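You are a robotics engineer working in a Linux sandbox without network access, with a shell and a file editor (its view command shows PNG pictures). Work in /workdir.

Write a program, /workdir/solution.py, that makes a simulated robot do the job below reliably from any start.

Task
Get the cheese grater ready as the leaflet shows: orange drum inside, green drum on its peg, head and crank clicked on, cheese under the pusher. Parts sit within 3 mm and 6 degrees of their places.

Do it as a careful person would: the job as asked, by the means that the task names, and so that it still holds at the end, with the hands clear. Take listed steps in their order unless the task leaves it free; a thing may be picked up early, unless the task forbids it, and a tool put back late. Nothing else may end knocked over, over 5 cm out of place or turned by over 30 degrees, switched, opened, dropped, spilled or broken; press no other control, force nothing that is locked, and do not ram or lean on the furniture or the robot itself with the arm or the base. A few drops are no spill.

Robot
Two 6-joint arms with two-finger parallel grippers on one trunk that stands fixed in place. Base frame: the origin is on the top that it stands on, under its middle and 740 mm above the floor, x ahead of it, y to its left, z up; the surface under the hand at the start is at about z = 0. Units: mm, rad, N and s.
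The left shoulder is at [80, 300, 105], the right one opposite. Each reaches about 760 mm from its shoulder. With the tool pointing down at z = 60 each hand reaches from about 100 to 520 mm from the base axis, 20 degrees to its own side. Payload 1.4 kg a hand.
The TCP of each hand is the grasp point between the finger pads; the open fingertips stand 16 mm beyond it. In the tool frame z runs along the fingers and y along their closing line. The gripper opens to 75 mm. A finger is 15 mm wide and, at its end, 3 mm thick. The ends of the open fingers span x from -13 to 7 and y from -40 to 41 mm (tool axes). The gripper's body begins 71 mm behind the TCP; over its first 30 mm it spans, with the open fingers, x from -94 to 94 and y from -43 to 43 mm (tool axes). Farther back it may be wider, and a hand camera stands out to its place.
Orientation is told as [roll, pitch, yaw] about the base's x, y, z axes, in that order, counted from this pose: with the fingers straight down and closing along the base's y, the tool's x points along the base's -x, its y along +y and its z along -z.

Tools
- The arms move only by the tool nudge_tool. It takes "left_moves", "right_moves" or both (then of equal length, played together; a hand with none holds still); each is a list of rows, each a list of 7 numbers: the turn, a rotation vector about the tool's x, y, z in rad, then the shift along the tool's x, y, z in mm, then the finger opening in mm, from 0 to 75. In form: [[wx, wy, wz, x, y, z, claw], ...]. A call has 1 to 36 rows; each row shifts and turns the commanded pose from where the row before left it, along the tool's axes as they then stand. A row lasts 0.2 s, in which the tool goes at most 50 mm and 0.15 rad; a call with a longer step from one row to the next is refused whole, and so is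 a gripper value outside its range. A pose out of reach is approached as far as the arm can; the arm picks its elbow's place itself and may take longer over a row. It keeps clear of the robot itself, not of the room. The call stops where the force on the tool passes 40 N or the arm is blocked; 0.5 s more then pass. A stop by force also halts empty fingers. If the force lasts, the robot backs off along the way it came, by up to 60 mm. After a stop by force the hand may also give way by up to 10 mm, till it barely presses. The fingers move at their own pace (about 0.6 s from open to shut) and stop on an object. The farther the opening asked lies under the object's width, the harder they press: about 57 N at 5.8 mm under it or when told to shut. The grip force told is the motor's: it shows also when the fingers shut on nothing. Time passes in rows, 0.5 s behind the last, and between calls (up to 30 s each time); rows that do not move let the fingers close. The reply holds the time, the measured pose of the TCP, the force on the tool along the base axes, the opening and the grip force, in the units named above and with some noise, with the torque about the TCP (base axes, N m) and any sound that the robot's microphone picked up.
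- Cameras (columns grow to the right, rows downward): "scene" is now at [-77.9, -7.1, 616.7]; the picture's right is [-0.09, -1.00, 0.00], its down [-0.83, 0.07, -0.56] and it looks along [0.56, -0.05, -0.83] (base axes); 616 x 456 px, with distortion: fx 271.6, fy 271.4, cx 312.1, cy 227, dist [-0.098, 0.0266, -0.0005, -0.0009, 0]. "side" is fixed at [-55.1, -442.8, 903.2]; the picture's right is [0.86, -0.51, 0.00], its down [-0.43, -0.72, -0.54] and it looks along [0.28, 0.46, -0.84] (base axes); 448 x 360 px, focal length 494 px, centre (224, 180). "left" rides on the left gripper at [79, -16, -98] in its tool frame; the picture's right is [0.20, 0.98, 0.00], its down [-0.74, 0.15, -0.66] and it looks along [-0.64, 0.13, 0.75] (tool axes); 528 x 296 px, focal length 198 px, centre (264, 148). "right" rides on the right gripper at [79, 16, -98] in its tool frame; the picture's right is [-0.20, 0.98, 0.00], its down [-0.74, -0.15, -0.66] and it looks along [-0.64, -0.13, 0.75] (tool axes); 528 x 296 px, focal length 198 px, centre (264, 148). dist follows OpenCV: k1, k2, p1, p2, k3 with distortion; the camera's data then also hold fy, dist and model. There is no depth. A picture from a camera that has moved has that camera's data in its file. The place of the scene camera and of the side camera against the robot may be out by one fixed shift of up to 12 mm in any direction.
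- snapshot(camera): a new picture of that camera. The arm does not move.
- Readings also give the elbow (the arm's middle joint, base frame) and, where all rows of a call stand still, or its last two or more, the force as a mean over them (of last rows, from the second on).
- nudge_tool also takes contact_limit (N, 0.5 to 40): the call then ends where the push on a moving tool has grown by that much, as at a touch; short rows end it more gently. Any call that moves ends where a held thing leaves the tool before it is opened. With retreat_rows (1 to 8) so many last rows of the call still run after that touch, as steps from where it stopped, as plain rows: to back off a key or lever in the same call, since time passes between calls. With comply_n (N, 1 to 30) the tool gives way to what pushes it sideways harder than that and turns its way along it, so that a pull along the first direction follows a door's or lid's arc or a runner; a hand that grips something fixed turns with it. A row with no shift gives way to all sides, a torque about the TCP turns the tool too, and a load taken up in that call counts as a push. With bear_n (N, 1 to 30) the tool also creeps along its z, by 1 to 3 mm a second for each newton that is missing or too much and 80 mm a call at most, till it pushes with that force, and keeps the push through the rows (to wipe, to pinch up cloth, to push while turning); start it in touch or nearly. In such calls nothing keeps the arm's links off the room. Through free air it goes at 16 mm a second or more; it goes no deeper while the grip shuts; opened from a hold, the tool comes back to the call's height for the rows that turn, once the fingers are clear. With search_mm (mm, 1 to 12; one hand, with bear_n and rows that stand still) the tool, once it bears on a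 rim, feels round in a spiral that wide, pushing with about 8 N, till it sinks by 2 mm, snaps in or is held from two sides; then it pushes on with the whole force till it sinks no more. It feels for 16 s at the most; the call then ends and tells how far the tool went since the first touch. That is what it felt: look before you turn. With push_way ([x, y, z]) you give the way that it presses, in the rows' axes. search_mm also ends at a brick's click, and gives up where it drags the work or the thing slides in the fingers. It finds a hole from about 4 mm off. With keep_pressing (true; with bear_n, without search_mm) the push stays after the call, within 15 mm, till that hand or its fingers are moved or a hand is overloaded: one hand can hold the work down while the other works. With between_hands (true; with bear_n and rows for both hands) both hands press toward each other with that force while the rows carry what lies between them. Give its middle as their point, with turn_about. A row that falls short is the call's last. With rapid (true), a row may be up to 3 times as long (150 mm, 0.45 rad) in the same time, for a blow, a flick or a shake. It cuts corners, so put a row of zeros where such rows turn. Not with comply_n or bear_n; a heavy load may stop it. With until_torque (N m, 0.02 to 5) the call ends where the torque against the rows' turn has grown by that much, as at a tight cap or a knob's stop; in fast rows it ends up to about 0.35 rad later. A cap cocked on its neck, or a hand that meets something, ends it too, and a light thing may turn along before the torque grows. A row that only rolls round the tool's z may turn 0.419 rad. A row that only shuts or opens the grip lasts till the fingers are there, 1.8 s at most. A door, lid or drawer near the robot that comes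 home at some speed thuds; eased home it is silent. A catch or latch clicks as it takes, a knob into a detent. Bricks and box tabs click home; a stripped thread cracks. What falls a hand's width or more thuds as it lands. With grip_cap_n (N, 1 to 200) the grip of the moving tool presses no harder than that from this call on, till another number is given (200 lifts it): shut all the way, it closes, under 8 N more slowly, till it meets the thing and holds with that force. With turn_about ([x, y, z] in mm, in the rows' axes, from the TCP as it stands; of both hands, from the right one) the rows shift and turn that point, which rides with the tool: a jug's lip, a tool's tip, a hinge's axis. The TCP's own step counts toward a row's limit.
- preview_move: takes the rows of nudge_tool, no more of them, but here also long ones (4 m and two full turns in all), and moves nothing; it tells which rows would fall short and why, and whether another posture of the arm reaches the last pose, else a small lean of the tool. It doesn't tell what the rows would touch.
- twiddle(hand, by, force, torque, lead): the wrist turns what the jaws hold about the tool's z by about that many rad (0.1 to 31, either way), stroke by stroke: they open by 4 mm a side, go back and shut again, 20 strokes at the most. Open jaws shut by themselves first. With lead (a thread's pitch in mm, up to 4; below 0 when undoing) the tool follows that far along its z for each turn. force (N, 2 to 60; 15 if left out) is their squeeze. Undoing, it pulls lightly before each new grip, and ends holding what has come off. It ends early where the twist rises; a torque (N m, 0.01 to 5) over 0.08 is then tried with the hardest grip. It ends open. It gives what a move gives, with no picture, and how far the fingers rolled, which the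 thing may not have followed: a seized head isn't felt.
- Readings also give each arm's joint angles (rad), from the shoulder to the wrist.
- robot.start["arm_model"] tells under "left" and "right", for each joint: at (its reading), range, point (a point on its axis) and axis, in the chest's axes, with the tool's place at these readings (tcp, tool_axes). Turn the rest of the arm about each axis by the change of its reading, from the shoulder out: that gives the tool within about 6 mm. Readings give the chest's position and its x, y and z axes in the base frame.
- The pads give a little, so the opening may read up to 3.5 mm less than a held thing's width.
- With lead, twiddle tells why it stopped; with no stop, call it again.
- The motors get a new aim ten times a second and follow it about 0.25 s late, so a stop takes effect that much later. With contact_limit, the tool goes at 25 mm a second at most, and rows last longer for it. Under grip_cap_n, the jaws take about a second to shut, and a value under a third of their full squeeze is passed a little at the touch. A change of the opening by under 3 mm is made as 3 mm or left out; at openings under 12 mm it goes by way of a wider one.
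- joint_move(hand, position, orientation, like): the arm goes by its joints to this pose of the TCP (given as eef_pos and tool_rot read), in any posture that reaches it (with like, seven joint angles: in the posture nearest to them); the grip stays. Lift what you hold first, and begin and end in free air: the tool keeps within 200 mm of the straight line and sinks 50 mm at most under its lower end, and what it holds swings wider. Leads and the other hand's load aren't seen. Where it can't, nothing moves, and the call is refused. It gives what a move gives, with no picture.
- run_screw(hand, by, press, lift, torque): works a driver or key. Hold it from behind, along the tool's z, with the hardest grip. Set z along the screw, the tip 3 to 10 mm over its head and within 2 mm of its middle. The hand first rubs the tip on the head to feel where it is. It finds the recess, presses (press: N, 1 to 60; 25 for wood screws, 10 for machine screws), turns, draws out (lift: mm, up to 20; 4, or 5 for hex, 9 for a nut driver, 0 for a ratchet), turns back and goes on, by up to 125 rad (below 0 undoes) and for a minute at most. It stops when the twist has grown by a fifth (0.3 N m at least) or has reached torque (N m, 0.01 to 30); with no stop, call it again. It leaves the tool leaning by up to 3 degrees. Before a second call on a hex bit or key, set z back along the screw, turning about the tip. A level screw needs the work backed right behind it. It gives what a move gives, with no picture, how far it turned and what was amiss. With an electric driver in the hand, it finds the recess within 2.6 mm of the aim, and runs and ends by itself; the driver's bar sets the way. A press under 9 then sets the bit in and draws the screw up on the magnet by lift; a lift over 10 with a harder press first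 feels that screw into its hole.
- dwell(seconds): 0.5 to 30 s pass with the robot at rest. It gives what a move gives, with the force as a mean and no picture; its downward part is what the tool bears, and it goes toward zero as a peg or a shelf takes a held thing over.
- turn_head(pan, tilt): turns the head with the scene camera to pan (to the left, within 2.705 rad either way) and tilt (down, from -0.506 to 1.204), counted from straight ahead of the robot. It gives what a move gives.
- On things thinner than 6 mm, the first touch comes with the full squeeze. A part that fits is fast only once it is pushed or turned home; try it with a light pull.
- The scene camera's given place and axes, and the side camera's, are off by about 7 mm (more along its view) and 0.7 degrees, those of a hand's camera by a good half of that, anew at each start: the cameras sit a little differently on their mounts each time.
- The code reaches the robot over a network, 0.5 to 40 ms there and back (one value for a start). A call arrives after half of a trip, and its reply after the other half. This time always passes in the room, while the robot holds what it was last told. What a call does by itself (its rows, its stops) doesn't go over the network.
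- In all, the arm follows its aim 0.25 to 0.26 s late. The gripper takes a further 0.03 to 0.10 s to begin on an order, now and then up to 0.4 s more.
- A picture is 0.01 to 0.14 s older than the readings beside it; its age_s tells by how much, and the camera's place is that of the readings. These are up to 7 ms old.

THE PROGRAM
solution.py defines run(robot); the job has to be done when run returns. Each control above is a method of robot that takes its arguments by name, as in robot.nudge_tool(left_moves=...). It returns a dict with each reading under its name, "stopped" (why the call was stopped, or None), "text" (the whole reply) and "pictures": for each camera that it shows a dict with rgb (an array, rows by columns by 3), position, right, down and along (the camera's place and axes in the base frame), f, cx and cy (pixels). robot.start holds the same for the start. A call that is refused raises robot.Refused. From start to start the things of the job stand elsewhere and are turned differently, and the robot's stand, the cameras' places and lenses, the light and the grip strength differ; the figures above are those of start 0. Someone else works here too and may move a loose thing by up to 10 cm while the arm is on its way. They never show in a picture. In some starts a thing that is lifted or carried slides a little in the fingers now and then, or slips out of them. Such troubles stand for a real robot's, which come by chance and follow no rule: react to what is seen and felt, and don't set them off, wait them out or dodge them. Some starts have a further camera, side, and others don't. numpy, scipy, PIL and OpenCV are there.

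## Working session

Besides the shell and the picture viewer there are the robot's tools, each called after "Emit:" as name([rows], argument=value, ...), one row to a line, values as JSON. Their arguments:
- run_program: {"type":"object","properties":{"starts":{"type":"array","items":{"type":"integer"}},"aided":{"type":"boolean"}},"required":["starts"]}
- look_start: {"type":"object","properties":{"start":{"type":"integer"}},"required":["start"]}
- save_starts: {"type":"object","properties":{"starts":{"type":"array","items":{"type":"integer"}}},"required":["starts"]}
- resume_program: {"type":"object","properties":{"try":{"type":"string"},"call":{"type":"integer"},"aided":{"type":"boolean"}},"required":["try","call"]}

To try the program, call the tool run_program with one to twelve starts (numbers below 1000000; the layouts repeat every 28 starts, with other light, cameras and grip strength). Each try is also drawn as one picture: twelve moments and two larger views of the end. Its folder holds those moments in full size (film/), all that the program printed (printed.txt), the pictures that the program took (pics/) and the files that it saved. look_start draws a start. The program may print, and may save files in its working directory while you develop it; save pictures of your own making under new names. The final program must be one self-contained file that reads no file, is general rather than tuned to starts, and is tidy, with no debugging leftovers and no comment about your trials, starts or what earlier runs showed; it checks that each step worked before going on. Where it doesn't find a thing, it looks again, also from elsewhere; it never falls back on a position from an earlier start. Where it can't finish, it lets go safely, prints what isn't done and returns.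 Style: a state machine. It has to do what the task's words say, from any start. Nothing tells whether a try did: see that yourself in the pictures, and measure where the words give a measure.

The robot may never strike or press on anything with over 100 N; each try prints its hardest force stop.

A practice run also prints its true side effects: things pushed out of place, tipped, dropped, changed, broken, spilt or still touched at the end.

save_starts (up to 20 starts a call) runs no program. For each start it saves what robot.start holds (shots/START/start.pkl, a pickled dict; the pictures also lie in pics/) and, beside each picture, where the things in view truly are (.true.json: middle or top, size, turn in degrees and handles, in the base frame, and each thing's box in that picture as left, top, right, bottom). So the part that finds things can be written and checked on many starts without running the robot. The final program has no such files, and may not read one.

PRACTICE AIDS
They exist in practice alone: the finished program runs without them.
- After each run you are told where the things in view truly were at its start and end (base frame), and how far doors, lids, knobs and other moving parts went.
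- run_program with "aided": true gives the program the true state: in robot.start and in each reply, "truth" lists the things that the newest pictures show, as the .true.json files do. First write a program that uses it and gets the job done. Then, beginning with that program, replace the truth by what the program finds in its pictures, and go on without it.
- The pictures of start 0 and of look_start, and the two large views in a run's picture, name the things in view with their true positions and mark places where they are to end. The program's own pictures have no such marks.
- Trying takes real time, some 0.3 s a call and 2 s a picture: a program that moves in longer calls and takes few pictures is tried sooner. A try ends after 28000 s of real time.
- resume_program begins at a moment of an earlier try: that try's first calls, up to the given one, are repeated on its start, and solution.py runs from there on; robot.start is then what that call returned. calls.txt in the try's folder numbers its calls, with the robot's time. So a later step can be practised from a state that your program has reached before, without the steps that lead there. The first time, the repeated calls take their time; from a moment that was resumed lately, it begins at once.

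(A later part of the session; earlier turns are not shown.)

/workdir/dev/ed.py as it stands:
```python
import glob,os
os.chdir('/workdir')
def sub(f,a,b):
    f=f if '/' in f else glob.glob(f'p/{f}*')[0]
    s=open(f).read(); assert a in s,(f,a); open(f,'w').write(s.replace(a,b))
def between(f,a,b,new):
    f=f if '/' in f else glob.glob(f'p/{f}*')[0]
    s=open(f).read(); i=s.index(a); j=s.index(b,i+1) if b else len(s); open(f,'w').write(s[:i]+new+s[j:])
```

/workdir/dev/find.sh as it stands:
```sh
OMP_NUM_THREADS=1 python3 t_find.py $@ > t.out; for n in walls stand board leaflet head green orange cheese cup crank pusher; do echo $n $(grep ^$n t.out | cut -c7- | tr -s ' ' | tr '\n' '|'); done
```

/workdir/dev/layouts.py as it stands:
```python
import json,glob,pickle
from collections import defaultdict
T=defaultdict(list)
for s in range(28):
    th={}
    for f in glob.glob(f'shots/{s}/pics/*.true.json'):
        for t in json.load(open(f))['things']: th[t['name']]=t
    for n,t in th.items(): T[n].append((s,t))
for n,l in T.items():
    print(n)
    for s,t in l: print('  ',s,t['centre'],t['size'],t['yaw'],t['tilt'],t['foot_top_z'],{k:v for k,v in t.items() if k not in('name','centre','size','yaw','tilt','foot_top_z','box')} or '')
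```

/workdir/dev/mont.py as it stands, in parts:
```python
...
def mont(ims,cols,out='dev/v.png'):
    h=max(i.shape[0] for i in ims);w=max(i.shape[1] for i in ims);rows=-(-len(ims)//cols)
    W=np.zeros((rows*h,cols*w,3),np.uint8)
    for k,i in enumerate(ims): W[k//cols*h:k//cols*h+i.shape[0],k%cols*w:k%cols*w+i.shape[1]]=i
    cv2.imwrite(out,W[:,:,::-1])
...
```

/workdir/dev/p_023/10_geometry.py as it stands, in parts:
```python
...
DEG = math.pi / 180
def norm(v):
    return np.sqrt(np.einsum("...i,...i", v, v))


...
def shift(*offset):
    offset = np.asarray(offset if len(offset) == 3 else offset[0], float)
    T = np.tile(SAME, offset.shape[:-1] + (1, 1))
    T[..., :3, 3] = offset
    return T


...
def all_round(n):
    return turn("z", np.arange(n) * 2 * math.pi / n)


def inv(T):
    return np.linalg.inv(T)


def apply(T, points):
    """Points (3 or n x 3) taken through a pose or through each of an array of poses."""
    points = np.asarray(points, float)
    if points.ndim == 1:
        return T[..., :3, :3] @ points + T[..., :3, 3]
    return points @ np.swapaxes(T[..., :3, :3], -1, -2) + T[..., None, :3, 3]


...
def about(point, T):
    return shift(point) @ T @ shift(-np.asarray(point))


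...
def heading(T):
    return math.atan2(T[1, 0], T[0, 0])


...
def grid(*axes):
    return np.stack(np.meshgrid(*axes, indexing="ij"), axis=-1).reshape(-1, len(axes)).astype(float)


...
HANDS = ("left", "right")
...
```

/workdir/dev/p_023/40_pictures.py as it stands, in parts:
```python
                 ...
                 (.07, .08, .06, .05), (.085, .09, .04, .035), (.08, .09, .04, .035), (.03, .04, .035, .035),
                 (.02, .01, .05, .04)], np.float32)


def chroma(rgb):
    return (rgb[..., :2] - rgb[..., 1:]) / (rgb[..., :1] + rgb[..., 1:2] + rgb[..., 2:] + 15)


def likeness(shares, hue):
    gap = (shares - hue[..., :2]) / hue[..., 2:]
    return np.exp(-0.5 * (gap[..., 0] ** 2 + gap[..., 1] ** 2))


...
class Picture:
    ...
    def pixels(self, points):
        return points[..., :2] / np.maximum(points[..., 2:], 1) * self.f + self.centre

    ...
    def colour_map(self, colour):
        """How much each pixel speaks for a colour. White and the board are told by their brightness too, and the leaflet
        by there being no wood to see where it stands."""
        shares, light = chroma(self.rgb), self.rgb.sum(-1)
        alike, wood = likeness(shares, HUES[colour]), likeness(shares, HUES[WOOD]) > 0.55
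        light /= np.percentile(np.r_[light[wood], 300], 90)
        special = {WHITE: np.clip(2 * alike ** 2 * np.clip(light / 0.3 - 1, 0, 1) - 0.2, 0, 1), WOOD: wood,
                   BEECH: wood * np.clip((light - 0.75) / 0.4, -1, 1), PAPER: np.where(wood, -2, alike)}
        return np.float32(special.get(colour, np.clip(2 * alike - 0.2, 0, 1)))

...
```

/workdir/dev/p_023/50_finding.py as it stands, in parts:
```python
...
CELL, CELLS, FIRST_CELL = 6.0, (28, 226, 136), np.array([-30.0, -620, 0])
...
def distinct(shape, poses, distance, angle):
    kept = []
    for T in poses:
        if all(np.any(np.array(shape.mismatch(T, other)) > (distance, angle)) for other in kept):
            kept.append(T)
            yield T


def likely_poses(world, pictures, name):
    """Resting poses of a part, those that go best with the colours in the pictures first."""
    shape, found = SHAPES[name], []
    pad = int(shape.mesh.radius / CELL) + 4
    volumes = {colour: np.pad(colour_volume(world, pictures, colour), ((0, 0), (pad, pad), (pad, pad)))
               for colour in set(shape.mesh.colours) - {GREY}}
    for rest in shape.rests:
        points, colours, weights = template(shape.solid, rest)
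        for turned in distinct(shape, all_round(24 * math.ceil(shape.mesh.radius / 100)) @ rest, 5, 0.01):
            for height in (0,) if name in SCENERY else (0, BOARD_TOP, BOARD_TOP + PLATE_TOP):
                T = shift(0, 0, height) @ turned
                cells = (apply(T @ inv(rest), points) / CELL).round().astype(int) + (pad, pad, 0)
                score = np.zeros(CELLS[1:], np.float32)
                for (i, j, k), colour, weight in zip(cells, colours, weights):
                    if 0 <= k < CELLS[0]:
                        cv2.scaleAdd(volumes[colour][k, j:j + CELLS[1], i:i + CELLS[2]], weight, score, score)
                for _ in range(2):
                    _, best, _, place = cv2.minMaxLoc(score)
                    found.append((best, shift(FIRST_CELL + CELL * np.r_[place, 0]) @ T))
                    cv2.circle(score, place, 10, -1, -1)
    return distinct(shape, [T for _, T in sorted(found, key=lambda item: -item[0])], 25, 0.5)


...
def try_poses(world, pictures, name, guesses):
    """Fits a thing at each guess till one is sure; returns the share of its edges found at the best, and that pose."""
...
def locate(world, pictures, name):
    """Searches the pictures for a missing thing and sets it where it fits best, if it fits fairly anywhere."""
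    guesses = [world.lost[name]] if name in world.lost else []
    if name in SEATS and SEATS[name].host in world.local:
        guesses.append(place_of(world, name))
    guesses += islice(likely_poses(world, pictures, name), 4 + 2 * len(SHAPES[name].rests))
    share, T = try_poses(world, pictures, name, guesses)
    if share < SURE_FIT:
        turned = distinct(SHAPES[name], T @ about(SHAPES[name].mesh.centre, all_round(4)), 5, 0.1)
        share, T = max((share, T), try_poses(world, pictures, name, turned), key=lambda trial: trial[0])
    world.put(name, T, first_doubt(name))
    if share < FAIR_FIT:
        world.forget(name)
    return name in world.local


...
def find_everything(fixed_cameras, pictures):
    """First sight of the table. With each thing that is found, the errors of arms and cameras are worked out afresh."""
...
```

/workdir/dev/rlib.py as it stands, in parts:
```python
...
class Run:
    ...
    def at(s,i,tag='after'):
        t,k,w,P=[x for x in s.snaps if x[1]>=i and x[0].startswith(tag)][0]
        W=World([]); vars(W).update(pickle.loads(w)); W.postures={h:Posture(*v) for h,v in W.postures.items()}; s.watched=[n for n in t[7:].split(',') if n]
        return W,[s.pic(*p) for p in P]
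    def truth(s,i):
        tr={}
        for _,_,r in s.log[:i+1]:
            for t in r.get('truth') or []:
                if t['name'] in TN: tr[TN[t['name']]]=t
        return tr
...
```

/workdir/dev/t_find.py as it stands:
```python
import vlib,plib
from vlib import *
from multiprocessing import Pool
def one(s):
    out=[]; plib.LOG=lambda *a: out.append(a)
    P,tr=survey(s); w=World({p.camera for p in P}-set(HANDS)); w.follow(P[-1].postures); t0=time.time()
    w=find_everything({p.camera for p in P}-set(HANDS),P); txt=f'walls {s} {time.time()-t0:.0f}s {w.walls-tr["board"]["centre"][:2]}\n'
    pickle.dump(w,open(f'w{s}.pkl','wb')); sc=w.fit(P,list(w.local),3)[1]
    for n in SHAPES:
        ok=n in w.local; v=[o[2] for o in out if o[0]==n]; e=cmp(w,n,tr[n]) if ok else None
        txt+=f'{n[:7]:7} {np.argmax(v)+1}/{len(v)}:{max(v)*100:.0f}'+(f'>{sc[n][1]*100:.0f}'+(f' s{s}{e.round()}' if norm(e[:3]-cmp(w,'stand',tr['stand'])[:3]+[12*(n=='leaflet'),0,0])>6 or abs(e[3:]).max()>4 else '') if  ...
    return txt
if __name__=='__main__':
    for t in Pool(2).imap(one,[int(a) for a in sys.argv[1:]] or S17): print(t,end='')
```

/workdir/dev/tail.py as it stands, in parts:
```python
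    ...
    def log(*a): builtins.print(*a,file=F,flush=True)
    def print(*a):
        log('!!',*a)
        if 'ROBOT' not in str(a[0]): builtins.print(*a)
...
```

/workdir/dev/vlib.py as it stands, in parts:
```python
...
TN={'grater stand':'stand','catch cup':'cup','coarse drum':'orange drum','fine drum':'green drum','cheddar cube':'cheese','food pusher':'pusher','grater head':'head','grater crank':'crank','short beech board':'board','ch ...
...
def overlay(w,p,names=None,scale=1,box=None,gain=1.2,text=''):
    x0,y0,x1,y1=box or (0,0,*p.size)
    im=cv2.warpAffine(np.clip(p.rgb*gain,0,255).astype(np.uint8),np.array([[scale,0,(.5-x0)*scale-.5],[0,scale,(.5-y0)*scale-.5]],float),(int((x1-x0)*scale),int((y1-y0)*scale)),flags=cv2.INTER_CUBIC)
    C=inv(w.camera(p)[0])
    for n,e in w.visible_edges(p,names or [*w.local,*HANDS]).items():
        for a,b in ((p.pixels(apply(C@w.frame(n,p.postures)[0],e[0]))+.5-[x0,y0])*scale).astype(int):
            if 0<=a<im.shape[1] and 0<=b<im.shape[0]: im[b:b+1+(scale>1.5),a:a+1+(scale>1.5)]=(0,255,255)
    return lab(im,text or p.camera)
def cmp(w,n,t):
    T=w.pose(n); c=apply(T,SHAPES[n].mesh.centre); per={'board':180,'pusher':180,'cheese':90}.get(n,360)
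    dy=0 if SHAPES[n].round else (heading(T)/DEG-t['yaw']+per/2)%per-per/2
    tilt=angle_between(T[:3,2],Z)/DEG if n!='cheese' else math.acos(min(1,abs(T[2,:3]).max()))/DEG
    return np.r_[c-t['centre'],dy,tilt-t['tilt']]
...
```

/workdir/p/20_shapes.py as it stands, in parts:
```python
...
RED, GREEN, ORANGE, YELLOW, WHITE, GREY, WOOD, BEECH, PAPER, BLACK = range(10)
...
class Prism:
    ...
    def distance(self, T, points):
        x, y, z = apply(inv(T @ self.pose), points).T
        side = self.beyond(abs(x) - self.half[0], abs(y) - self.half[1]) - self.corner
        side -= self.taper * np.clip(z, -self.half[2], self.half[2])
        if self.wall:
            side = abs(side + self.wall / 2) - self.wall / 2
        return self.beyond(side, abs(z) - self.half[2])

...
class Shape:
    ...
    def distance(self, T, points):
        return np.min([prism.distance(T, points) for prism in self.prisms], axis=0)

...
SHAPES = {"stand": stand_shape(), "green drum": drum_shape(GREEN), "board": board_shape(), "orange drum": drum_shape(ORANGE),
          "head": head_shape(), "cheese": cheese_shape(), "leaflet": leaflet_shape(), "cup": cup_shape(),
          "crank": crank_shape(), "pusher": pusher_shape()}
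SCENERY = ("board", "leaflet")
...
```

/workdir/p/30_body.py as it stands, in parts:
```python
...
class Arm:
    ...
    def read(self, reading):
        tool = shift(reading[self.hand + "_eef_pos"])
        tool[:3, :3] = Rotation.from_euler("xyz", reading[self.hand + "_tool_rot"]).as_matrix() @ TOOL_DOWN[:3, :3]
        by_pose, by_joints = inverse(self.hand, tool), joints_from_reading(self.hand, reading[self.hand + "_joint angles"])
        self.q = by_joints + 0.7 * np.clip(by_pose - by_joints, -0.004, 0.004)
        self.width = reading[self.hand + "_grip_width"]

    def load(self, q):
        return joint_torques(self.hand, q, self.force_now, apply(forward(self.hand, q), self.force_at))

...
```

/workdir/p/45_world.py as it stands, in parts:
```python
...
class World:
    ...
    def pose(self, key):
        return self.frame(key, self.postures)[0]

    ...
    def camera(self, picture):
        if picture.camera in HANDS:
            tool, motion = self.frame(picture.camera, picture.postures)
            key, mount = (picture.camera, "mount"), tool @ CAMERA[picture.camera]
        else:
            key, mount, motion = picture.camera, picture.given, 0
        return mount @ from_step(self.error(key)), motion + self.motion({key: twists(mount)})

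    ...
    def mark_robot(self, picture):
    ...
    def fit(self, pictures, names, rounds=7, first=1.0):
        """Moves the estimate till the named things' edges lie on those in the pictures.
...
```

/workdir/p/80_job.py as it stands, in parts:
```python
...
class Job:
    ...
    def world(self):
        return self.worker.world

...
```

```bash
cd /workdir/dev; cat plib.py vlib.py | head -60; cat rlib.py | head -50; ls ../runs; df -h /workdir | tail -1
```

```text
import pickle,glob,sys,time,json,os
for _f in sorted(glob.glob('/workdir/p/[0-8]*.py')): exec(compile(open(_f).read(),_f,'exec'))
from mont import mont,lab
np.set_printoptions(precision=2,suppress=True,linewidth=170)
from plib import *
TN={'grater stand':'stand','catch cup':'cup','coarse drum':'orange drum','fine drum':'green drum','cheddar cube':'cheese','food pusher':'pusher','grater head':'head','grater crank':'crank','short beech board':'board','cheese grater leaflet':'leaflet'}
S17=[0,1,2,4,7,8,9,12,14,16,20,24,19]
def survey(s):
    pics,tr,st=pickle.load(open(f'/workdir/runs/{"016" if s==19 else "017"}_start{s}/log.pkl','rb'))
    G={c:balancing_gains(d['rgb']) for c,d in pickle.load(open(f'/workdir/shots/{s}/start.pkl','rb'))['pictures'].items()}
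    return [Picture(c,{**d,'rgb':cv2.imdecode(d['rgb'],1)},G[c],{h:Posture(*p,own_weight_torques(h,p[0])) for h,p in po.items()}) for c,d,po in pics],{TN[k]:v for k,v in tr.items() if k in TN}
def tpose(n,t):
    R=turn('z',t['yaw']*DEG)
    if n=='leaflet': return shift(*t['centre'][:2],0)@R
    return shift(t['centre'])@R@shift(-SHAPES[n].mesh.centre)
def overlay(w,p,names=None,scale=1,box=None,gain=1.2,text=''):
    x0,y0,x1,y1=box or (0,0,*p.size)
    im=cv2.warpAffine(np.clip(p.rgb*gain,0,255).astype(np.uint8),np.array([[scale,0,(.5-x0)*scale-.5],[0,scale,(.5-y0)*scale-.5]],float),(int((x1-x0)*scale),int((y1-y0)*scale)),flags=cv2.INTER_CUBIC)
    C=inv(w.camera(p)[0])
    for n,e in w.visible_edges(p,names or [*w.local,*HANDS]).items():
        for a,b in ((p.pixels(apply(C@w.frame(n,p.postures)[0],e[0]))+.5-[x0,y0])*scale).astype(int):
            if 0<=a<im.shape[1] and 0<=b<im.shape[0]: im[b:b+1+(scale>1.5),a:a+1+(scale>1.5)]=(0,255,255)
    return lab(im,text or p.camera)
def cmp(w,n,t):
    T=w.pose(n); c=apply(T,SHAPES[n].mesh.centre); per={'board':180,'pusher':180,'cheese':90}.get(n,360)
    dy=0 if SHAPES[n].round else (heading(T)/DEG-t['yaw']+per/2)%per-per/2
    tilt=angle_between(T[:3,2],Z)/DEG if n!='cheese' else math.acos(min(1,abs(T[2,:3]).max()))/DEG
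    return np.r_[c-t['centre'],dy,tilt-t['tilt']]
def crops(w,P,point,radius,n=4,size=300,names=None,text=''):
    L=[]
    for p in P:
        w.mark_robot(p); c=apply(inv(w.camera(p)[0]),np.array(point)+np.r_[[[0,0,0]],circle(radius*.5,0,6)]); u=p.pixels(c)
        if p.shows(u,c[:,2]).mean()>.8: L.append((c[0,2],len(L),u[0],p))
    out=[]
    for d,_,u,p in sorted(L)[:n]:
        r=radius*p.f/d; out.append(overlay(w,p,names,size/2/r,(*(u-r),*(u+r)),text=text))
    return out
def parked(w): w.follow({h:Posture(PARKED*MIRROR[h],np.zeros(6),75.,own_weight_torques(h,PARKED*MIRROR[h])) for h in HANDS}); return w
def gtxt(g): return f'w{g.width:.0f} at{apply(g.pose,(0,0,6)).round().astype(int).tolist()} z{g.pose[:3,2].round(2).tolist()}'
"""replay of dev runs"""
from vlib import *
class Run:
    def __init__(s,run,start):
        s.dir=f'/workdir/runs/{int(run):03d}_start{start}'
        s.log,s.snaps=pickle.load(open(s.dir+'/log.pkl','rb'))
        s.G={c:balancing_gains(cv2.imdecode(d['rgb'],1)) for c,d in s.log[0][2]['pictures'].items()}
    def pic(s,c,i,po):
        d=s.log[i][2]['pictures'][c]; p=Picture(c,{**d,'rgb':cv2.imdecode(d['rgb'],1)},s.G[c],{h:Posture(*v) for h,v in po.items()}); p.index=i; return p
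    def at(s,i,tag='after'):
        t,k,w,P=[x for x in s.snaps if x[1]>=i and x[0].startswith(tag)][0]
        W=World([]); vars(W).update(pickle.loads(w)); W.postures={h:Posture(*v) for h,v in W.postures.items()}; s.watched=[n for n in t[7:].split(',') if n]
        return W,[s.pic(*p) for p in P]
    def truth(s,i):
        tr={}
        for _,_,r in s.log[:i+1]:
            for t in r.get('truth') or []:
                if t['name'] in TN: tr[TN[t['name']]]=t
        return tr
if __name__=='__main__':
    # rlib.py run start idx[:name[:radius[:x,y,z]]] ...
    R=Run(*sys.argv[1:3]); ims=[]
    for a in sys.argv[3:]:
        a=a.split(':'); w,P=R.at(int(a[0]))
        for p in P:
            if len(a)==1: ims.append(overlay(w,p,text=f'{p.index} {p.camera}')); continue
            n=[n for n in SHAPES if n.startswith(a[1])][0]; rad=float(a[2]) if len(a)>2 else SHAPES[n].mesh.radius*1.2
            c=apply(inv(w.camera(p)[0])@w.pose(n),eval(a[3]) if len(a)>3 else SHAPES[n].mesh.centre); u=p.pixels(c); r=rad*p.f/c[2]
            if c[2]>10 and (u>0).all() and (u<p.size).all():
                ims.append(overlay(w,p,None,200/r,(*(u-r),*(u+r)),text=f'{p.index} {p.camera}'))
                if os.environ.get('RAW'): ims.append(overlay(w,p,['leaflet'],200/r,(*(u-r),*(u+r)),gain=float(os.environ['RAW']),text=' '))
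    mont(ims,min(len(ims),3 if len(a)==1 else 4),'/workdir/dev/v.png')
003_start20
004_start0
005_start0
006_start0
007_start13
007_start14
007_start26
008_start14
009_start10
010_start13
010_start18
011_start18
012_start18
013_start18
014_start22
015_start19
015_start8
016_start19
017_start0
017_start1
017_start12
017_start14
017_start16
017_start2
017_start20
017_start24
017_start4
017_start7
017_start8
017_start9
018_start10
018_start3
018_start5
019_start10
019_start3
019_start5
019_start7
020_start10
020_start3
020_start5
020_start7
021_start5
022_start0
022_start17
022_start20
022_start5
022_start8
022_start9
023_start17
023_start2
023_start20
023_start5
023_start8
023_start9
024_start0
025_start1
025_start10
025_start11
025_start12
025_start13
025_start14
025_start15
025_start16
025_start18
025_start4
025_start6
025_start7
/dev/vda        252G  7.3G   74G   9% /
```

```bash
cd /workdir/dev; cat > find2.py <<'EOF'
"""find2.py 'glob': rerun first sight on the first survey of dev runs"""
from rlib import *
from multiprocessing import Pool
def one(d):
    run,s=os.path.basename(d).split('_start'); R=Run(run,s); _,P=R.at(0); tr=R.truth(R.snaps[0][1]); t0=time.process_time()
    w=find_everything([c for c in R.G if c not in HANDS],P); sc=w.fit(P,list(w.local),3)[1]
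    txt=f'{run}/{s} {time.process_time()-t0:.0f}s '
    for n in SHAPES:
        if n not in w.local: txt+=f'{n[:3]}:NONE '; continue
        txt+=f'{n[:3]}:{sc[n].share*100:.0f} '
        if n in tr:
            e=cmp(w,n,tr[n])
            if norm(e[:3]-cmp(w,'stand',tr['stand'])[:3]+[12*(n=='leaflet'),0,0])>6+6*(n in SCENERY) or abs(e[3:]).max()>4 and tr[n]['tilt']<20: txt+=f'<<{e.round()}>> '
    return txt
if __name__=='__main__':
    for t in Pool(2).imap(one,sorted(d for g in sys.argv[1:] for d in glob.glob(f'/workdir/runs/{g}'))): print(t,flush=True)
EOF
time OMP_NUM_THREADS=1 python3 find2.py '023_*' '025_*'
```

```text
023/17 18s sta:87 gre:79 boa:85 ora:75 hea:87 che:93 lea:80 cup:83 cra:86 pus:90 
023/2 26s sta:80 gre:75 boa:82 ora:74 hea:84 che:91 lea:73 cup:81 cra:77 pus:75 
023/20 18s sta:84 gre:80 boa:93 ora:73 hea:85 che:90 lea:74 cup:85 cra:84 pus:82 
023/5 22s sta:81 gre:79 boa:87 ora:75 hea:86 che:95 lea:75 cup:83 cra:82 pus:76 
023/8 23s sta:84 gre:78 boa:86 ora:75 hea:86 che:90 lea:72 cup:87 cra:82 pus:76 
023/9 18s sta:82 gre:80 boa:88 ora:64 hea:87 che:92 lea:75 cup:85 cra:85 pus:88 
025/1 21s sta:83 gre:81 boa:90 ora:75 hea:90 che:91 lea:78 cup:85 cra:83 pus:76 
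025/10 20s sta:82 gre:79 boa:87 ora:73 hea:87 che:91 lea:70 cup:86 cra:86 pus:80 
025/11 19s sta:85 gre:78 boa:87 ora:73 hea:87 che:NONE lea:80 cup:80 cra:85 pus:73 
025/12 20s sta:83 gre:78 boa:85 ora:71 hea:87 che:93 lea:76 cup:83 cra:87 pus:79 
025/13 18s sta:86 gre:80 boa:85 ora:74 hea:89 che:94 lea:73 cup:84 cra:85 pus:88 
025/14 20s sta:85 gre:74 boa:88 ora:63 hea:85 che:91 lea:79 cup:84 cra:84 pus:80 
025/15 20s sta:80 gre:75 boa:92 ora:69 hea:84 che:92 lea:76 cup:83 cra:83 pus:81 
025/16 21s sta:85 gre:74 boa:88 ora:72 hea:88 che:93 lea:71 cup:85 cra:79 pus:88 
025/18 22s sta:84 gre:76 boa:87 ora:71 hea:86 che:94 lea:72 cup:87 cra:82 pus:73 
025/4 23s sta:85 gre:79 boa:85 ora:74 hea:86 che:94 lea:76 cup:85 cra:88 pus:79 
025/6 21s sta:79 gre:81 boa:88 ora:82 hea:86 che:94 lea:74 cup:82 cra:87 pus:80 
025/7 20s sta:83 gre:79 boa:86 ora:75 hea:83 che:96 lea:75 cup:87 cra:87 pus:75 
real	3m15.713s
user	6m12.700s
sys	0m2.802s
```

```bash
cd /workdir/dev; sed -n 1,32p ../runs/025_start11/trace.txt | cut -c1-170; cat > t11.py <<'EOF'
from rlib import *
R=Run(25,11); w,P=R.at(0); tr=R.truth(R.snaps[0][1]); print(tr['cheese'])
c=np.array(tr['cheese']['centre'])+cmp(w,'stand',tr['stand'])[:3]
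ims=[]
for p in P:
    cc=apply(inv(w.camera(p)[0]),c); u=p.pixels(cc)
    if cc[2]>10 and (u>0).all() and (u<p.size).all():
        w.mark_robot(p); r=60*p.f/cc[2]; ui=u.astype(int)
        ims.append(overlay(w,p,None,100/r,(*(u-r),*(u+r)),text=f'{p.camera} {p.colour_map(YELLOW)[ui[1],ui[0]]:.2f} {int(p.robot_depth[ui[1],ui[0]]>5e3)}')); print(p.camera,chroma(p.rgb[ui[1],ui[0]]),p.rgb[ui[1],ui[0]])
mont(ims,5,'v.png')
for T in islice(likely_poses(w,P,'cheese'),8): print(T[:3,3])
EOF
OMP_NUM_THREADS=1 python3 t11.py
```

```text
RISE [0] t=0 cpu=0
SURVEY [1] t=2 cpu=0
  found stand  err(1.0 -1.8 -0.2) dyaw -0.1 tilt 0.3/0
  found green drum  err(0.1 -1.3 -0.7) dyaw 0.0 tilt 0.1/0
  found board  err(-0.1 -1.8 0.0) dyaw -0.0 tilt 0.0/0
  found orange drum  err(1.1 -1.1 0.2) dyaw 0.0 tilt 0.5/0
  found head  err(1.2 -1.1 -1.0) dyaw -0.6 tilt 0.4/0
  found cheese  unknown
  found leaflet  err(-16.0 -3.0 3.3) dyaw 0.5 tilt 0.0/0
  found cup  err(1.1 -1.1 -0.5) dyaw 0.0 tilt 0.3/0
  found crank  err(0.3 -2.9 -0.9) dyaw -1.3 tilt 1.7/0
  found pusher  err(1.0 -1.0 -1.9) dyaw 0.1 tilt 1.0/0
  walls [732. 478.]
!! survey: not found: cheese
RECOVER [33] t=77 cpu=27
SURVEY [34] t=103 cpu=27
  [64] stand 0.84/1217 err(0.9 -2.2 0.3) dyaw -0.1 tilt 0.3/0
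  [64] head 0.85/620 err(1.2 -1.4 -0.7) dyaw -0.7 tilt 0.3/0
  [64] pusher 0.73/327 err(1.3 -1.5 -1.8) dyaw -0.1 tilt 0.8/0
  [64] crank 0.80/350 err(-0.1 -3.1 0.2) dyaw -0.6 tilt 1.7/0
  [64] cup 0.84/687 err(1.1 -1.6 -0.2) dyaw 0.0 tilt 0.4/0
  [64] green drum 0.77/881 err(0.1 -1.7 -0.2) dyaw 0.0 tilt 0.1/0
  [64] orange drum 0.76/724 err(1.3 -1.4 0.3) dyaw 0.0 tilt 0.5/0
CHOOSE [64] t=177 cpu=34
TAKE [64] t=177 cpu=35 head right seated=False cost 0.4 w45 at(7.9 0.0 121.9) z(0.2 0.3 -0.9)->(0.2 -0.3 -0.9) (254.1 49.9 11.8)->(170.0 -570.0 0.0)
  [66] head 0.80/276 err(1.2 -1.5 -0.6) dyaw -0.6 tilt 0.2/0
  [68] head 0.75/377 err(1.2 -1.5 -0.5) dyaw -0.6 tilt 0.1/0
  [69] claw right 0 -> 45.4 force 56.0
  [71] head 0.73/367 err(1.4 -1.1 0.6) dyaw -0.4 tilt 0.4/0
SET_ASIDE [71] t=193 cpu=36
  [74] head 0.72/367 err(0.7 -3.7 1.1) dyaw -0.4 tilt 0.4/0
  [76] head 0.70/367 err(-0.5 -3.4 1.6) dyaw 0.0 tilt 0.3/1
{'name': 'cheddar cube', 'centre': [315.0, -369.0, 30.0], 'size': [36.0, 36.0, 36.0], 'yaw': 116.0, 'tilt': 0, 'foot_top_z': [12.0, 48.0]}
left [0.21 0.25] [171.16 103.9   24.76]
left [0.21 0.27] [186.9  114.89  23.72]
left [0.22 0.27] [166.24 100.9   18.57]
left [-0.14  0.26] [108.2  158.85  69.11]
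left [0.21 0.25] [183.95 112.89  26.82]
right [0.15 0.2 ] [257.36 177.83  71.4 ]
right [0.24 0.27] [166.17  95.83  15.87]
right [0.09 0.18] [258.37 207.47 102.14]
right [0.05 0.17] [257.36 226.24 121.98]
scene [0.2  0.24] [161.31 100.45  28.47]
side [0.07 0.2 ] [248.94 211.63  95.59]
[ 312. -368.    0.]
[ 318. -368.    0.]
[ 312. -368.    0.]
[ 306. -344.   12.]
[ 666. -194.   12.]
[ 648.  -182.    29.5]
[ 666. -182.   12.]
[ 642.  -176.    29.5]
```

View /workdir/dev/v.png

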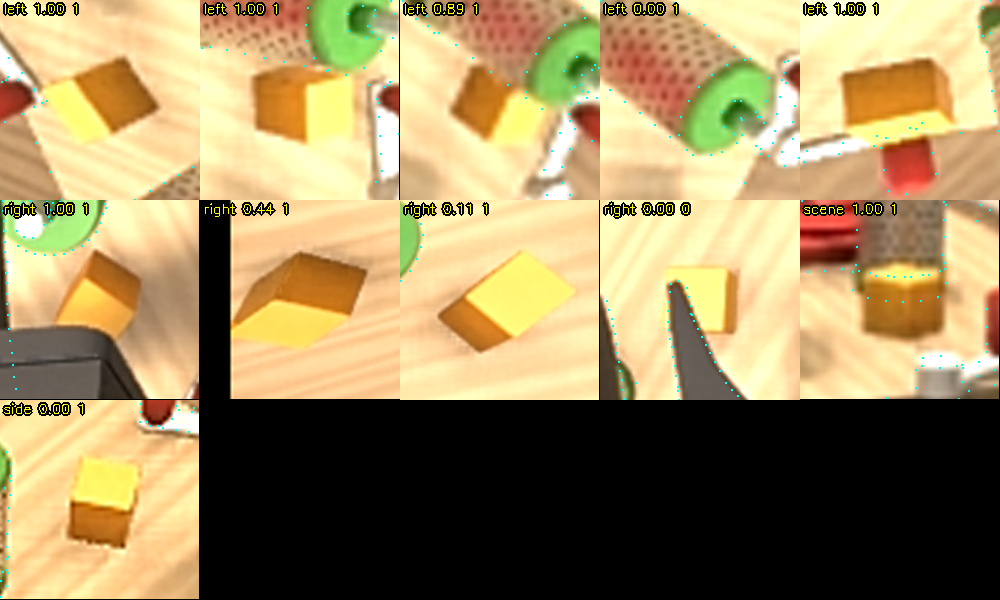

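```bash
cd /workdir/dev; cat > e.py <<'EOF'
from ed import *
sub('40','''                 (.02, .01, .05, .04)], np.float32)
''','''                 (.02, .01, .05, .04)], np.float32)
GLARING_YELLOW = np.array((.06, .19, .045, .035), np.float32)
''')
sub('40','''        light /= np.percentile(''','''        if colour == YELLOW:
            alike = np.maximum(alike, likeness(shares, GLARING_YELLOW) * (light > 480))
        light /= np.percentile(''')
sub('50','''    for rest in shape.rests:
        points, colours, weights = template''','''    sunk = np.zeros(CELLS[1:], np.float32)
    if "board" in world.local and name not in SCENERY:
        floor = FIRST_CELL + CELL * grid([0], *map(range, CELLS[1:]))[:, ::-1]
        sunk.flat = SHAPES["board"].distance(world.pose("board"), floor) < -10
    for rest in shape.rests:
        points, colours, weights = template''')
sub('50','score = np.zeros(CELLS[1:], np.float32)','score = -sunk * (height == 0)')
EOF
python3 e.py; OMP_NUM_THREADS=1 python3 t11.py | tail -8;  time OMP_NUM_THREADS=1 python3 find2.py '023_*' '025_*' '022_start0' | cut -c1-100
```

```text
[ 312. -368.   12.]
[ 312. -368.   12.]
[ 312. -368.   12.]
[ 666. -194.   12.]
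[ 648.  -182.    29.5]
[ 666. -182.   12.]
[ 642.  -176.    29.5]
[ 678. -182.    0.]
022/0 21s sta:85 gre:78 boa:86 ora:76 hea:86 che:87 lea:NONE cup:83 cra:83 pus:78 
023/17 17s sta:87 gre:79 boa:85 ora:75 hea:87 che:93 lea:80 cup:83 cra:86 pus:90 
023/2 24s sta:80 gre:74 boa:82 ora:75 hea:84 che:88 lea:73 cup:81 cra:78 pus:74 
023/20 16s sta:84 gre:80 boa:93 ora:73 hea:85 che:90 lea:74 cup:85 cra:84 pus:82 
023/5 22s sta:81 gre:79 boa:87 ora:75 hea:86 che:95 lea:75 cup:83 cra:82 pus:76 
023/8 23s sta:84 gre:78 boa:86 ora:75 hea:86 che:90 lea:72 cup:87 cra:82 pus:76 
023/9 17s sta:82 gre:79 boa:86 ora:64 hea:87 che:92 lea:76 cup:85 cra:85 pus:88 
025/1 22s sta:83 gre:81 boa:90 ora:75 hea:90 che:91 lea:78 cup:85 cra:83 pus:76 
025/10 18s sta:82 gre:80 boa:87 ora:74 hea:86 che:92 lea:73 cup:87 cra:86 pus:79 
025/11 19s sta:85 gre:79 boa:87 ora:73 hea:86 che:84 lea:80 cup:80 cra:87 pus:74 
025/12 20s sta:83 gre:78 boa:85 ora:71 hea:87 che:93 lea:76 cup:83 cra:87 pus:79 
025/13 17s sta:86 gre:80 boa:85 ora:74 hea:88 che:94 lea:73 cup:84 cra:87 pus:88 
025/14 21s sta:85 gre:75 boa:88 ora:63 hea:85 che:91 lea:79 cup:84 cra:84 pus:78 
025/15 20s sta:80 gre:75 boa:92 ora:69 hea:84 che:92 lea:76 cup:83 cra:83 pus:81 
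025/16 21s sta:85 gre:74 boa:88 ora:72 hea:88 che:93 lea:71 cup:85 cra:79 pus:88 
025/18 23s sta:84 gre:78 boa:87 ora:71 hea:86 che:94 lea:72 cup:87 cra:82 pus:74 
025/4 25s sta:85 gre:79 boa:85 ora:72 hea:87 che:95 lea:77 cup:84 cra:88 pus:76 
025/6 24s sta:79 gre:81 boa:88 ora:82 hea:86 che:94 lea:74 cup:82 cra:87 pus:80 
025/7 23s sta:83 gre:79 boa:86 ora:75 hea:83 che:96 lea:75 cup:87 cra:87 pus:75 
real	3m29.110s
user	6m34.551s
sys	0m2.228s
```

```bash
cd /workdir/dev; grep "found lea\|walls" ../runs/022_start0/trace.txt; cat > t11.py <<'EOF'
import plib
from rlib import *
R=Run(22,0); w0,P=R.at(0); tr=R.truth(R.snaps[0][1]); print(tr['leaflet'])
tp=plib.try_poses
def spy(world,pictures,name,guesses):
    guesses=list(guesses)
    if name=='leaflet':
        for T in guesses:
            s,T2=tp(world,pictures,name,[T]); print(T[:3,3],round(heading(T)/DEG),'->',round(s,2),T2[:3,3],round(heading(T2)/DEG))
        print(world.walls)
    return tp(world,pictures,name,guesses)
plib.try_poses=spy
w=find_everything([c for c in R.G if c not in HANDS],P)
mont([overlay(w0,p,None,.6) for p in P],4,'v.png')
EOF
OMP_NUM_THREADS=1 python3 t11.py
```

```text
  found leaflet  err(-16.0 -0.9 3.3) dyaw 0.2 tilt 0.0/0
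  walls [732. 484.]
{'name': 'cheese grater leaflet', 'centre': [613.0, -153.0, 133.0], 'size': [420.0, 193.0, 265.0], 'yaw': -88.0, 'tilt': 0, 'foot_top_z': [0.0, 265.0]}
[ 616.7  -110.     -0.07] -90 -> 0.32 [ 614.44 -107.73   -0.07] -88
[ 613.3  -146.     -0.07] 90 -> 0.21 [ 612.86 -148.96   -0.07] 90
[ 598.64 -126.54   -0.07] -85 -> 0.25 [ 605.71 -141.09   -0.07] -86
[610.7  -50.    -0.07] -90 -> 0.3 [611.   -46.89  -0.07] -88
[ 585.69 -152.29   -0.07] -70 -> 0.2 [ 585.81 -153.59   -0.07] -71
[ 613.55 -244.9    -0.07] 100 -> 0.23 [ 612.52 -242.84   -0.07] 100
[732. 484.]
[ 614.42 -107.69   -0.07] -88 -> 0.32 [ 613.63 -106.45   -0.07] -88
[597.18 -91.54  -0.07] 2 -> 0.16 [596.26 -92.93  -0.07] 2
[ 581.04 -108.78   -0.07] 92 -> 0.19 [ 579.79 -105.37   -0.07] 92
[ 598.27 -124.93   -0.07] -178 -> 0.14 [ 596.75 -124.78   -0.07] -178
[732. 484.]
```

View /workdir/dev/v.png

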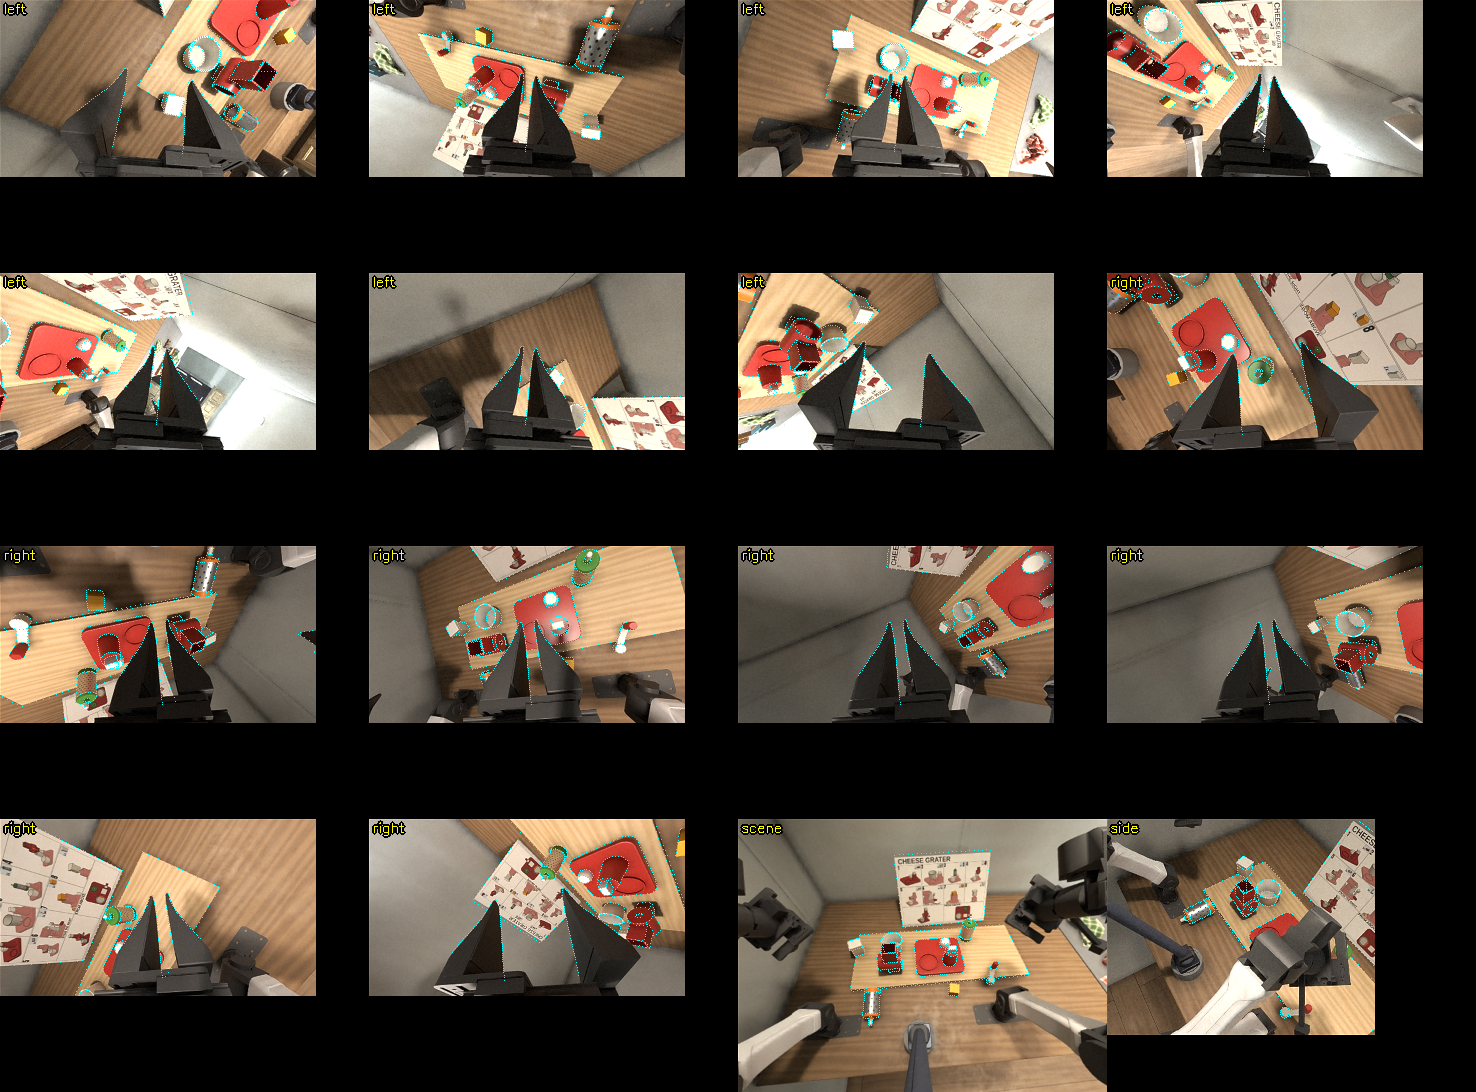

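```bash
cd /workdir/dev; cat > e.py <<'EOF'
from ed import *
sub('50','''        turned = distinct(SHAPES[name], T @ about(SHAPES[name].mesh.centre, all_round(4)), 5, 0.1)
        share, T = max((share, T), try_poses(world, pictures, name, turned), key=lambda trial: trial[0])
''','''        slides = shift(np.outer(range(-72, 73, 18) if name in SCENERY else (), X))
        variants = distinct(SHAPES[name], T @ np.vstack([about(SHAPES[name].mesh.centre, all_round(4)), slides]), 5, 0.1)
        share, T = max((share, T), try_poses(world, pictures, name, variants), key=lambda trial: trial[0])
''')
EOF
python3 e.py; time OMP_NUM_THREADS=1 python3 find2.py '022_*' '020_*' '019_*' | cut -c1-150; bash find.sh | cut -c1-300
```

```text
019/10 24s sta:83 gre:80 boa:87 ora:74 hea:87 che:90 lea:72 cup:86 cra:88 pus:79 
019/3 22s sta:81 gre:81 boa:90 ora:74 hea:89 che:94 lea:74 cup:84 cra:86 pus:80 
019/5 23s sta:81 gre:78 boa:88 ora:76 hea:86 che:94 lea:77 cup:84 cra:83 pus:79 
019/7 26s sta:83 gre:80 boa:87 ora:75 hea:84 che:97 lea:75 cup:87 cra:85 pus:73 
020/10 24s sta:82 gre:80 boa:87 ora:75 hea:87 che:92 lea:74 cup:86 cra:86 pus:79 
020/3 26s sta:82 gre:81 boa:91 ora:75 hea:88 che:93 lea:76 cup:85 cra:89 pus:81 
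020/5 25s sta:80 gre:78 boa:86 ora:76 hea:84 che:95 lea:75 cup:85 cra:83 pus:77 
020/7 25s sta:82 gre:79 boa:86 ora:75 hea:83 che:96 lea:75 cup:87 cra:86 pus:75 
022/0 24s sta:85 gre:78 boa:86 ora:76 hea:86 che:87 lea:77 cup:85 cra:83 pus:79 
022/17 19s sta:88 gre:80 boa:86 ora:75 hea:86 che:92 lea:80 cup:83 cra:86 pus:90 
022/20 18s sta:83 gre:80 boa:93 ora:72 hea:84 che:92 lea:73 cup:84 cra:83 pus:81 
022/5 23s sta:81 gre:78 boa:88 ora:76 hea:85 che:94 lea:77 cup:84 cra:83 pus:76 
022/8 22s sta:85 gre:78 boa:86 ora:75 hea:85 che:89 lea:73 cup:88 cra:82 pus:74 
022/9 19s sta:82 gre:80 boa:88 ora:64 hea:88 che:93 lea:75 cup:86 cra:86 pus:90 
walls
stand
board
leaflet
head
green
orange
cheese
cup
crank
pusher
real	2m44.247s
user	5m20.845s
sys	0m1.500s
multiprocessing.pool.RemoteTraceback: 
"""
Traceback (most recent call last):
  File "/workdir/dev/t_find.py", line 11, in one
    txt+=f'{n[:7]:7} {np.argmax(v)+1}/{len(v)}:{max(v)*100:.0f}'+(f'>{sc[n][1]*100:.0f}'+(f' s{s}{e.round()}' if norm(e[:3]-cmp(w,'stand',tr['stand'])[:3]+[12*(n=='leaflet'),0,0])>6 or abs(e[3:]).max()>4 else '') if ok else f' s{s}NONE')+'\n'
                      ~~~~~~~~~^^^
ValueError: attempt to get argmax of an empty sequence
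"""

The above exception was the direct cause of the following exception:

Traceback (most recent call last):
  File "/workdir/dev/t_find.py", line 14, in <module>
    for t in Pool(2).imap(one,[int(a) for a in sys.argv[1:]] or S17): print(t,end='')
             ~~~~~~~~~~~~^^^^^^^^^^^^^^^^^^^^^^^^^^^^^^^^^^^^^^^^^^^
ValueError: attempt to get argmax of an empty sequence
```

```bash
cd /workdir/dev; cat > movers.py <<'EOF'
from vlib import *
for d in sorted(d for g in sys.argv[1:] for d in glob.glob(f'/workdir/runs/{g}')):
    try: log,snaps=pickle.load(open(d+'/log.pkl','rb'))
    except Exception: continue
    last={}
    for i,(c,a,r) in enumerate(log):
        for t in r.get('truth') or []:
            n=TN.get(t['name'])
            if not n: continue
            if n in last and norm(np.subtract(t['centre'],last[n]['centre']))>25 and max(t['centre'][2],last[n]['centre'][2])<90 and abs(t['centre'][2]-last[n]['centre'][2])<14:
                far=min(norm(np.subtract(hp[h],t['centre'])) for h in HANDS)
                if min(wd.values())>56 or far>110: print(d[14:],i,n,last[n]['centre'],last[n]['yaw'],'->',t['centre'],t['yaw'],t['tilt'],round(far))
            last[n]=t
        if 'left_eef_pos' in r: hp={h:r[h+'_eef_pos'] for h in HANDS}; wd={h:r[h+'_grip_width'] for h in HANDS}
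EOF
python3 movers.py '02[0235]_*' | cut -c1-130 | head -40; cd ..; python3 dev/layouts.py | awk '/^[a-z]/{n=$0;next}{gsub(/[\[\],]/,""); x=$2;y=$3; if(!(n in a)||x<a[n])a[n]=x; if(x>b[n])b[n]=x; if(y<c[n])c[n]=y; if(y>d[n])d[n]=y} END{for(n in a)print n,a[n],b[n],c[n],d[n]}'
```

```text
020_start10 54 pusher [436.0, 241.0, 44.0] -64.0 -> [360.0, 236.0, 44.0] -65.0 0 294
020_start10 319 orange drum [497.0, 311.0, 28.0] 0.0 -> [528.0, 302.0, 28.0] -4.0 91 62
020_start10 364 orange drum [539.0, 301.0, 69.0] -8.0 -> [379.0, 389.0, 70.0] -61.0 90 175
020_start10 569 stand [305.0, -51.0, 66.0] -102.0 -> [322.0, 39.0, 66.0] -109.0 0 138
020_start10 569 cup [281.0, 3.0, 59.0] -111.0 -> [304.0, 95.0, 59.0] -118.0 0 173
020_start3 46 cup [392.0, 62.0, 78.0] -94.0 -> [491.0, -483.0, 77.0] -167.0 0 512
020_start3 439 cheese [217.0, -354.0, 30.0] -90.0 -> [275.0, -325.0, 30.0] -95.0 0 215
020_start7 41 cup [374.0, -54.0, 81.0] -17.0 -> [361.0, -315.0, 87.0] -64.0 0 233
020_start7 487 crank [206.0, -356.0, 78.0] 2.0 -> [383.0, -231.0, 78.0] 89.0 0 193
020_start7 564 stand [278.0, -31.0, 66.0] -104.0 -> [290.0, 61.0, 66.0] -110.0 0 124
020_start7 564 cup [255.0, 25.0, 59.0] -8.0 -> [273.0, 119.0, 59.0] -14.0 0 160
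020_start7 566 stand [290.0, 61.0, 66.0] -110.0 -> [333.0, 119.0, 70.0] -98.0 3 120
020_start7 566 cup [273.0, 119.0, 59.0] -14.0 -> [306.0, 172.0, 65.0] -3.0 3 128
022_start0 321 crank [205.0, -304.0, 78.0] -28.0 -> [187.0, -552.0, 65.0] -30.0 0 239
022_start17 43 cup [405.0, 151.0, 85.0] -52.0 -> [280.0, 27.0, 89.0] -111.0 1 151
022_start5 288 orange drum [309.0, -214.0, 85.0] -117.0 -> [264.0, 173.0, 84.0] -90.0 90 269
022_start9 314 cheese [414.0, -322.0, 30.0] 63.0 -> [434.0, -270.0, 30.0] 58.0 0 266
023_start17 45 cup [403.0, 151.0, 85.0] -50.0 -> [280.0, 27.0, 89.0] -109.0 1 149
023_start2 65 cup [401.0, 39.0, 85.0] -99.0 -> [419.0, 160.0, 84.0] -80.0 0 161
023_start20 60 cup [398.0, 181.0, 41.0] 78.0 -> [356.0, 216.0, 41.0] 85.0 0 308
023_start5 343 crank [191.0, -258.0, 78.0] -11.0 -> [291.0, -539.0, 65.0] 30.0 1 284
023_start8 41 cup [356.0, 29.0, 85.0] -97.0 -> [406.0, -567.0, 74.0] 173.0 0 562
023_start8 60 pusher [242.0, 66.0, 88.0] -79.0 -> [426.0, 264.0, 79.0] -2.0 1 282
023_start9 456 cheese [413.0, -323.0, 30.0] 63.0 -> [362.0, -347.0, 30.0] 69.0 0 250
025_start11 94 cup [410.0, 63.0, 88.0] -97.0 -> [507.0, 301.0, 78.0] -66.0 6 298
025_start12 63 cup [421.0, 66.0, 86.0] -28.0 -> [425.0, 203.0, 83.0] -7.0 1 176
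025_start15 75 cup [375.0, 184.0, 41.0] -97.0 -> [323.0, 211.0, 41.0] -97.0 0 298
025_start15 132 cup [325.0, 209.0, 86.0] -98.0 -> [295.0, 55.0, 88.0] -69.0 1 146
025_start16 43 cup [402.0, 32.0, 85.0] -106.0 -> [499.0, 295.0, 73.0] -81.0 0 322
025_start16 545 cheese [387.0, -399.0, 30.0] -125.0 -> [304.0, -370.0, 30.0] -130.0 0 233
025_start18 34 cup [352.0, 21.0, 41.0] 148.0 -> [298.0, 29.0, 41.0] 149.0 0 406
025_start18 83 cup [297.0, 26.0, 83.0] 152.0 -> [495.0, 288.0, 73.0] -162.0 1 290
025_start4 68 cup [402.0, 60.0, 84.0] 93.0 -> [510.0, 327.0, 76.0] 137.0 1 325
025_start4 303 crank [272.0, -464.0, 35.0] -81.0 -> [291.0, -415.0, 35.0] -71.0 0 509
025_start6 255 orange drum [106.0, 160.0, 73.0] -105.0 -> [311.0, 408.0, 71.0] 177.0 91 323
025_start6 361 crank [268.0, -333.0, 80.0] -61.0 -> [387.0, -491.0, 68.0] -150.0 1 231
025_start7 41 cup [375.0, -52.0, 83.0] -18.0 -> [198.0, -550.0, 73.0] -124.0 6 507
025_start7 60 pusher [247.0, 47.0, 86.0] 3.0 -> [426.0, 342.0, 80.0] 0.0 0 351
cheese grater leaflet 547.0 619.0 -253.0 99.0
grater stand 152.0 333.0 -205.0 30.0
catch cup 336.0 422.0 -53.0 265.0
long beech board 255.0 305.0 -175.0 75.0
food pusher 135.0 535.0  485.0
grater crank 160.0 469.0 -529.0 
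coarse drum 107.0 560.0  512.0
cheddar cube 153.0 462.0 -538.0 
short beech board 277.0 340.0 -176.0 75.0
grater head 102.0 537.0 -7.0 401.0
fine drum 314.0 451.0 -395.0 39.0Traceback (most recent call last):
  File "/workdir/dev/layouts.py", line 11, in <module>
    for s,t in l: print('  ',s,t['centre'],t['size'],t['yaw'],t['tilt'],t['foot_top_z'],{k:v for k,v in t.items() if k not in('name','centre','size','yaw','tilt','foot_top_z','box')} or '')
                                           ~^^^^^^^^
KeyError: 'size'
```

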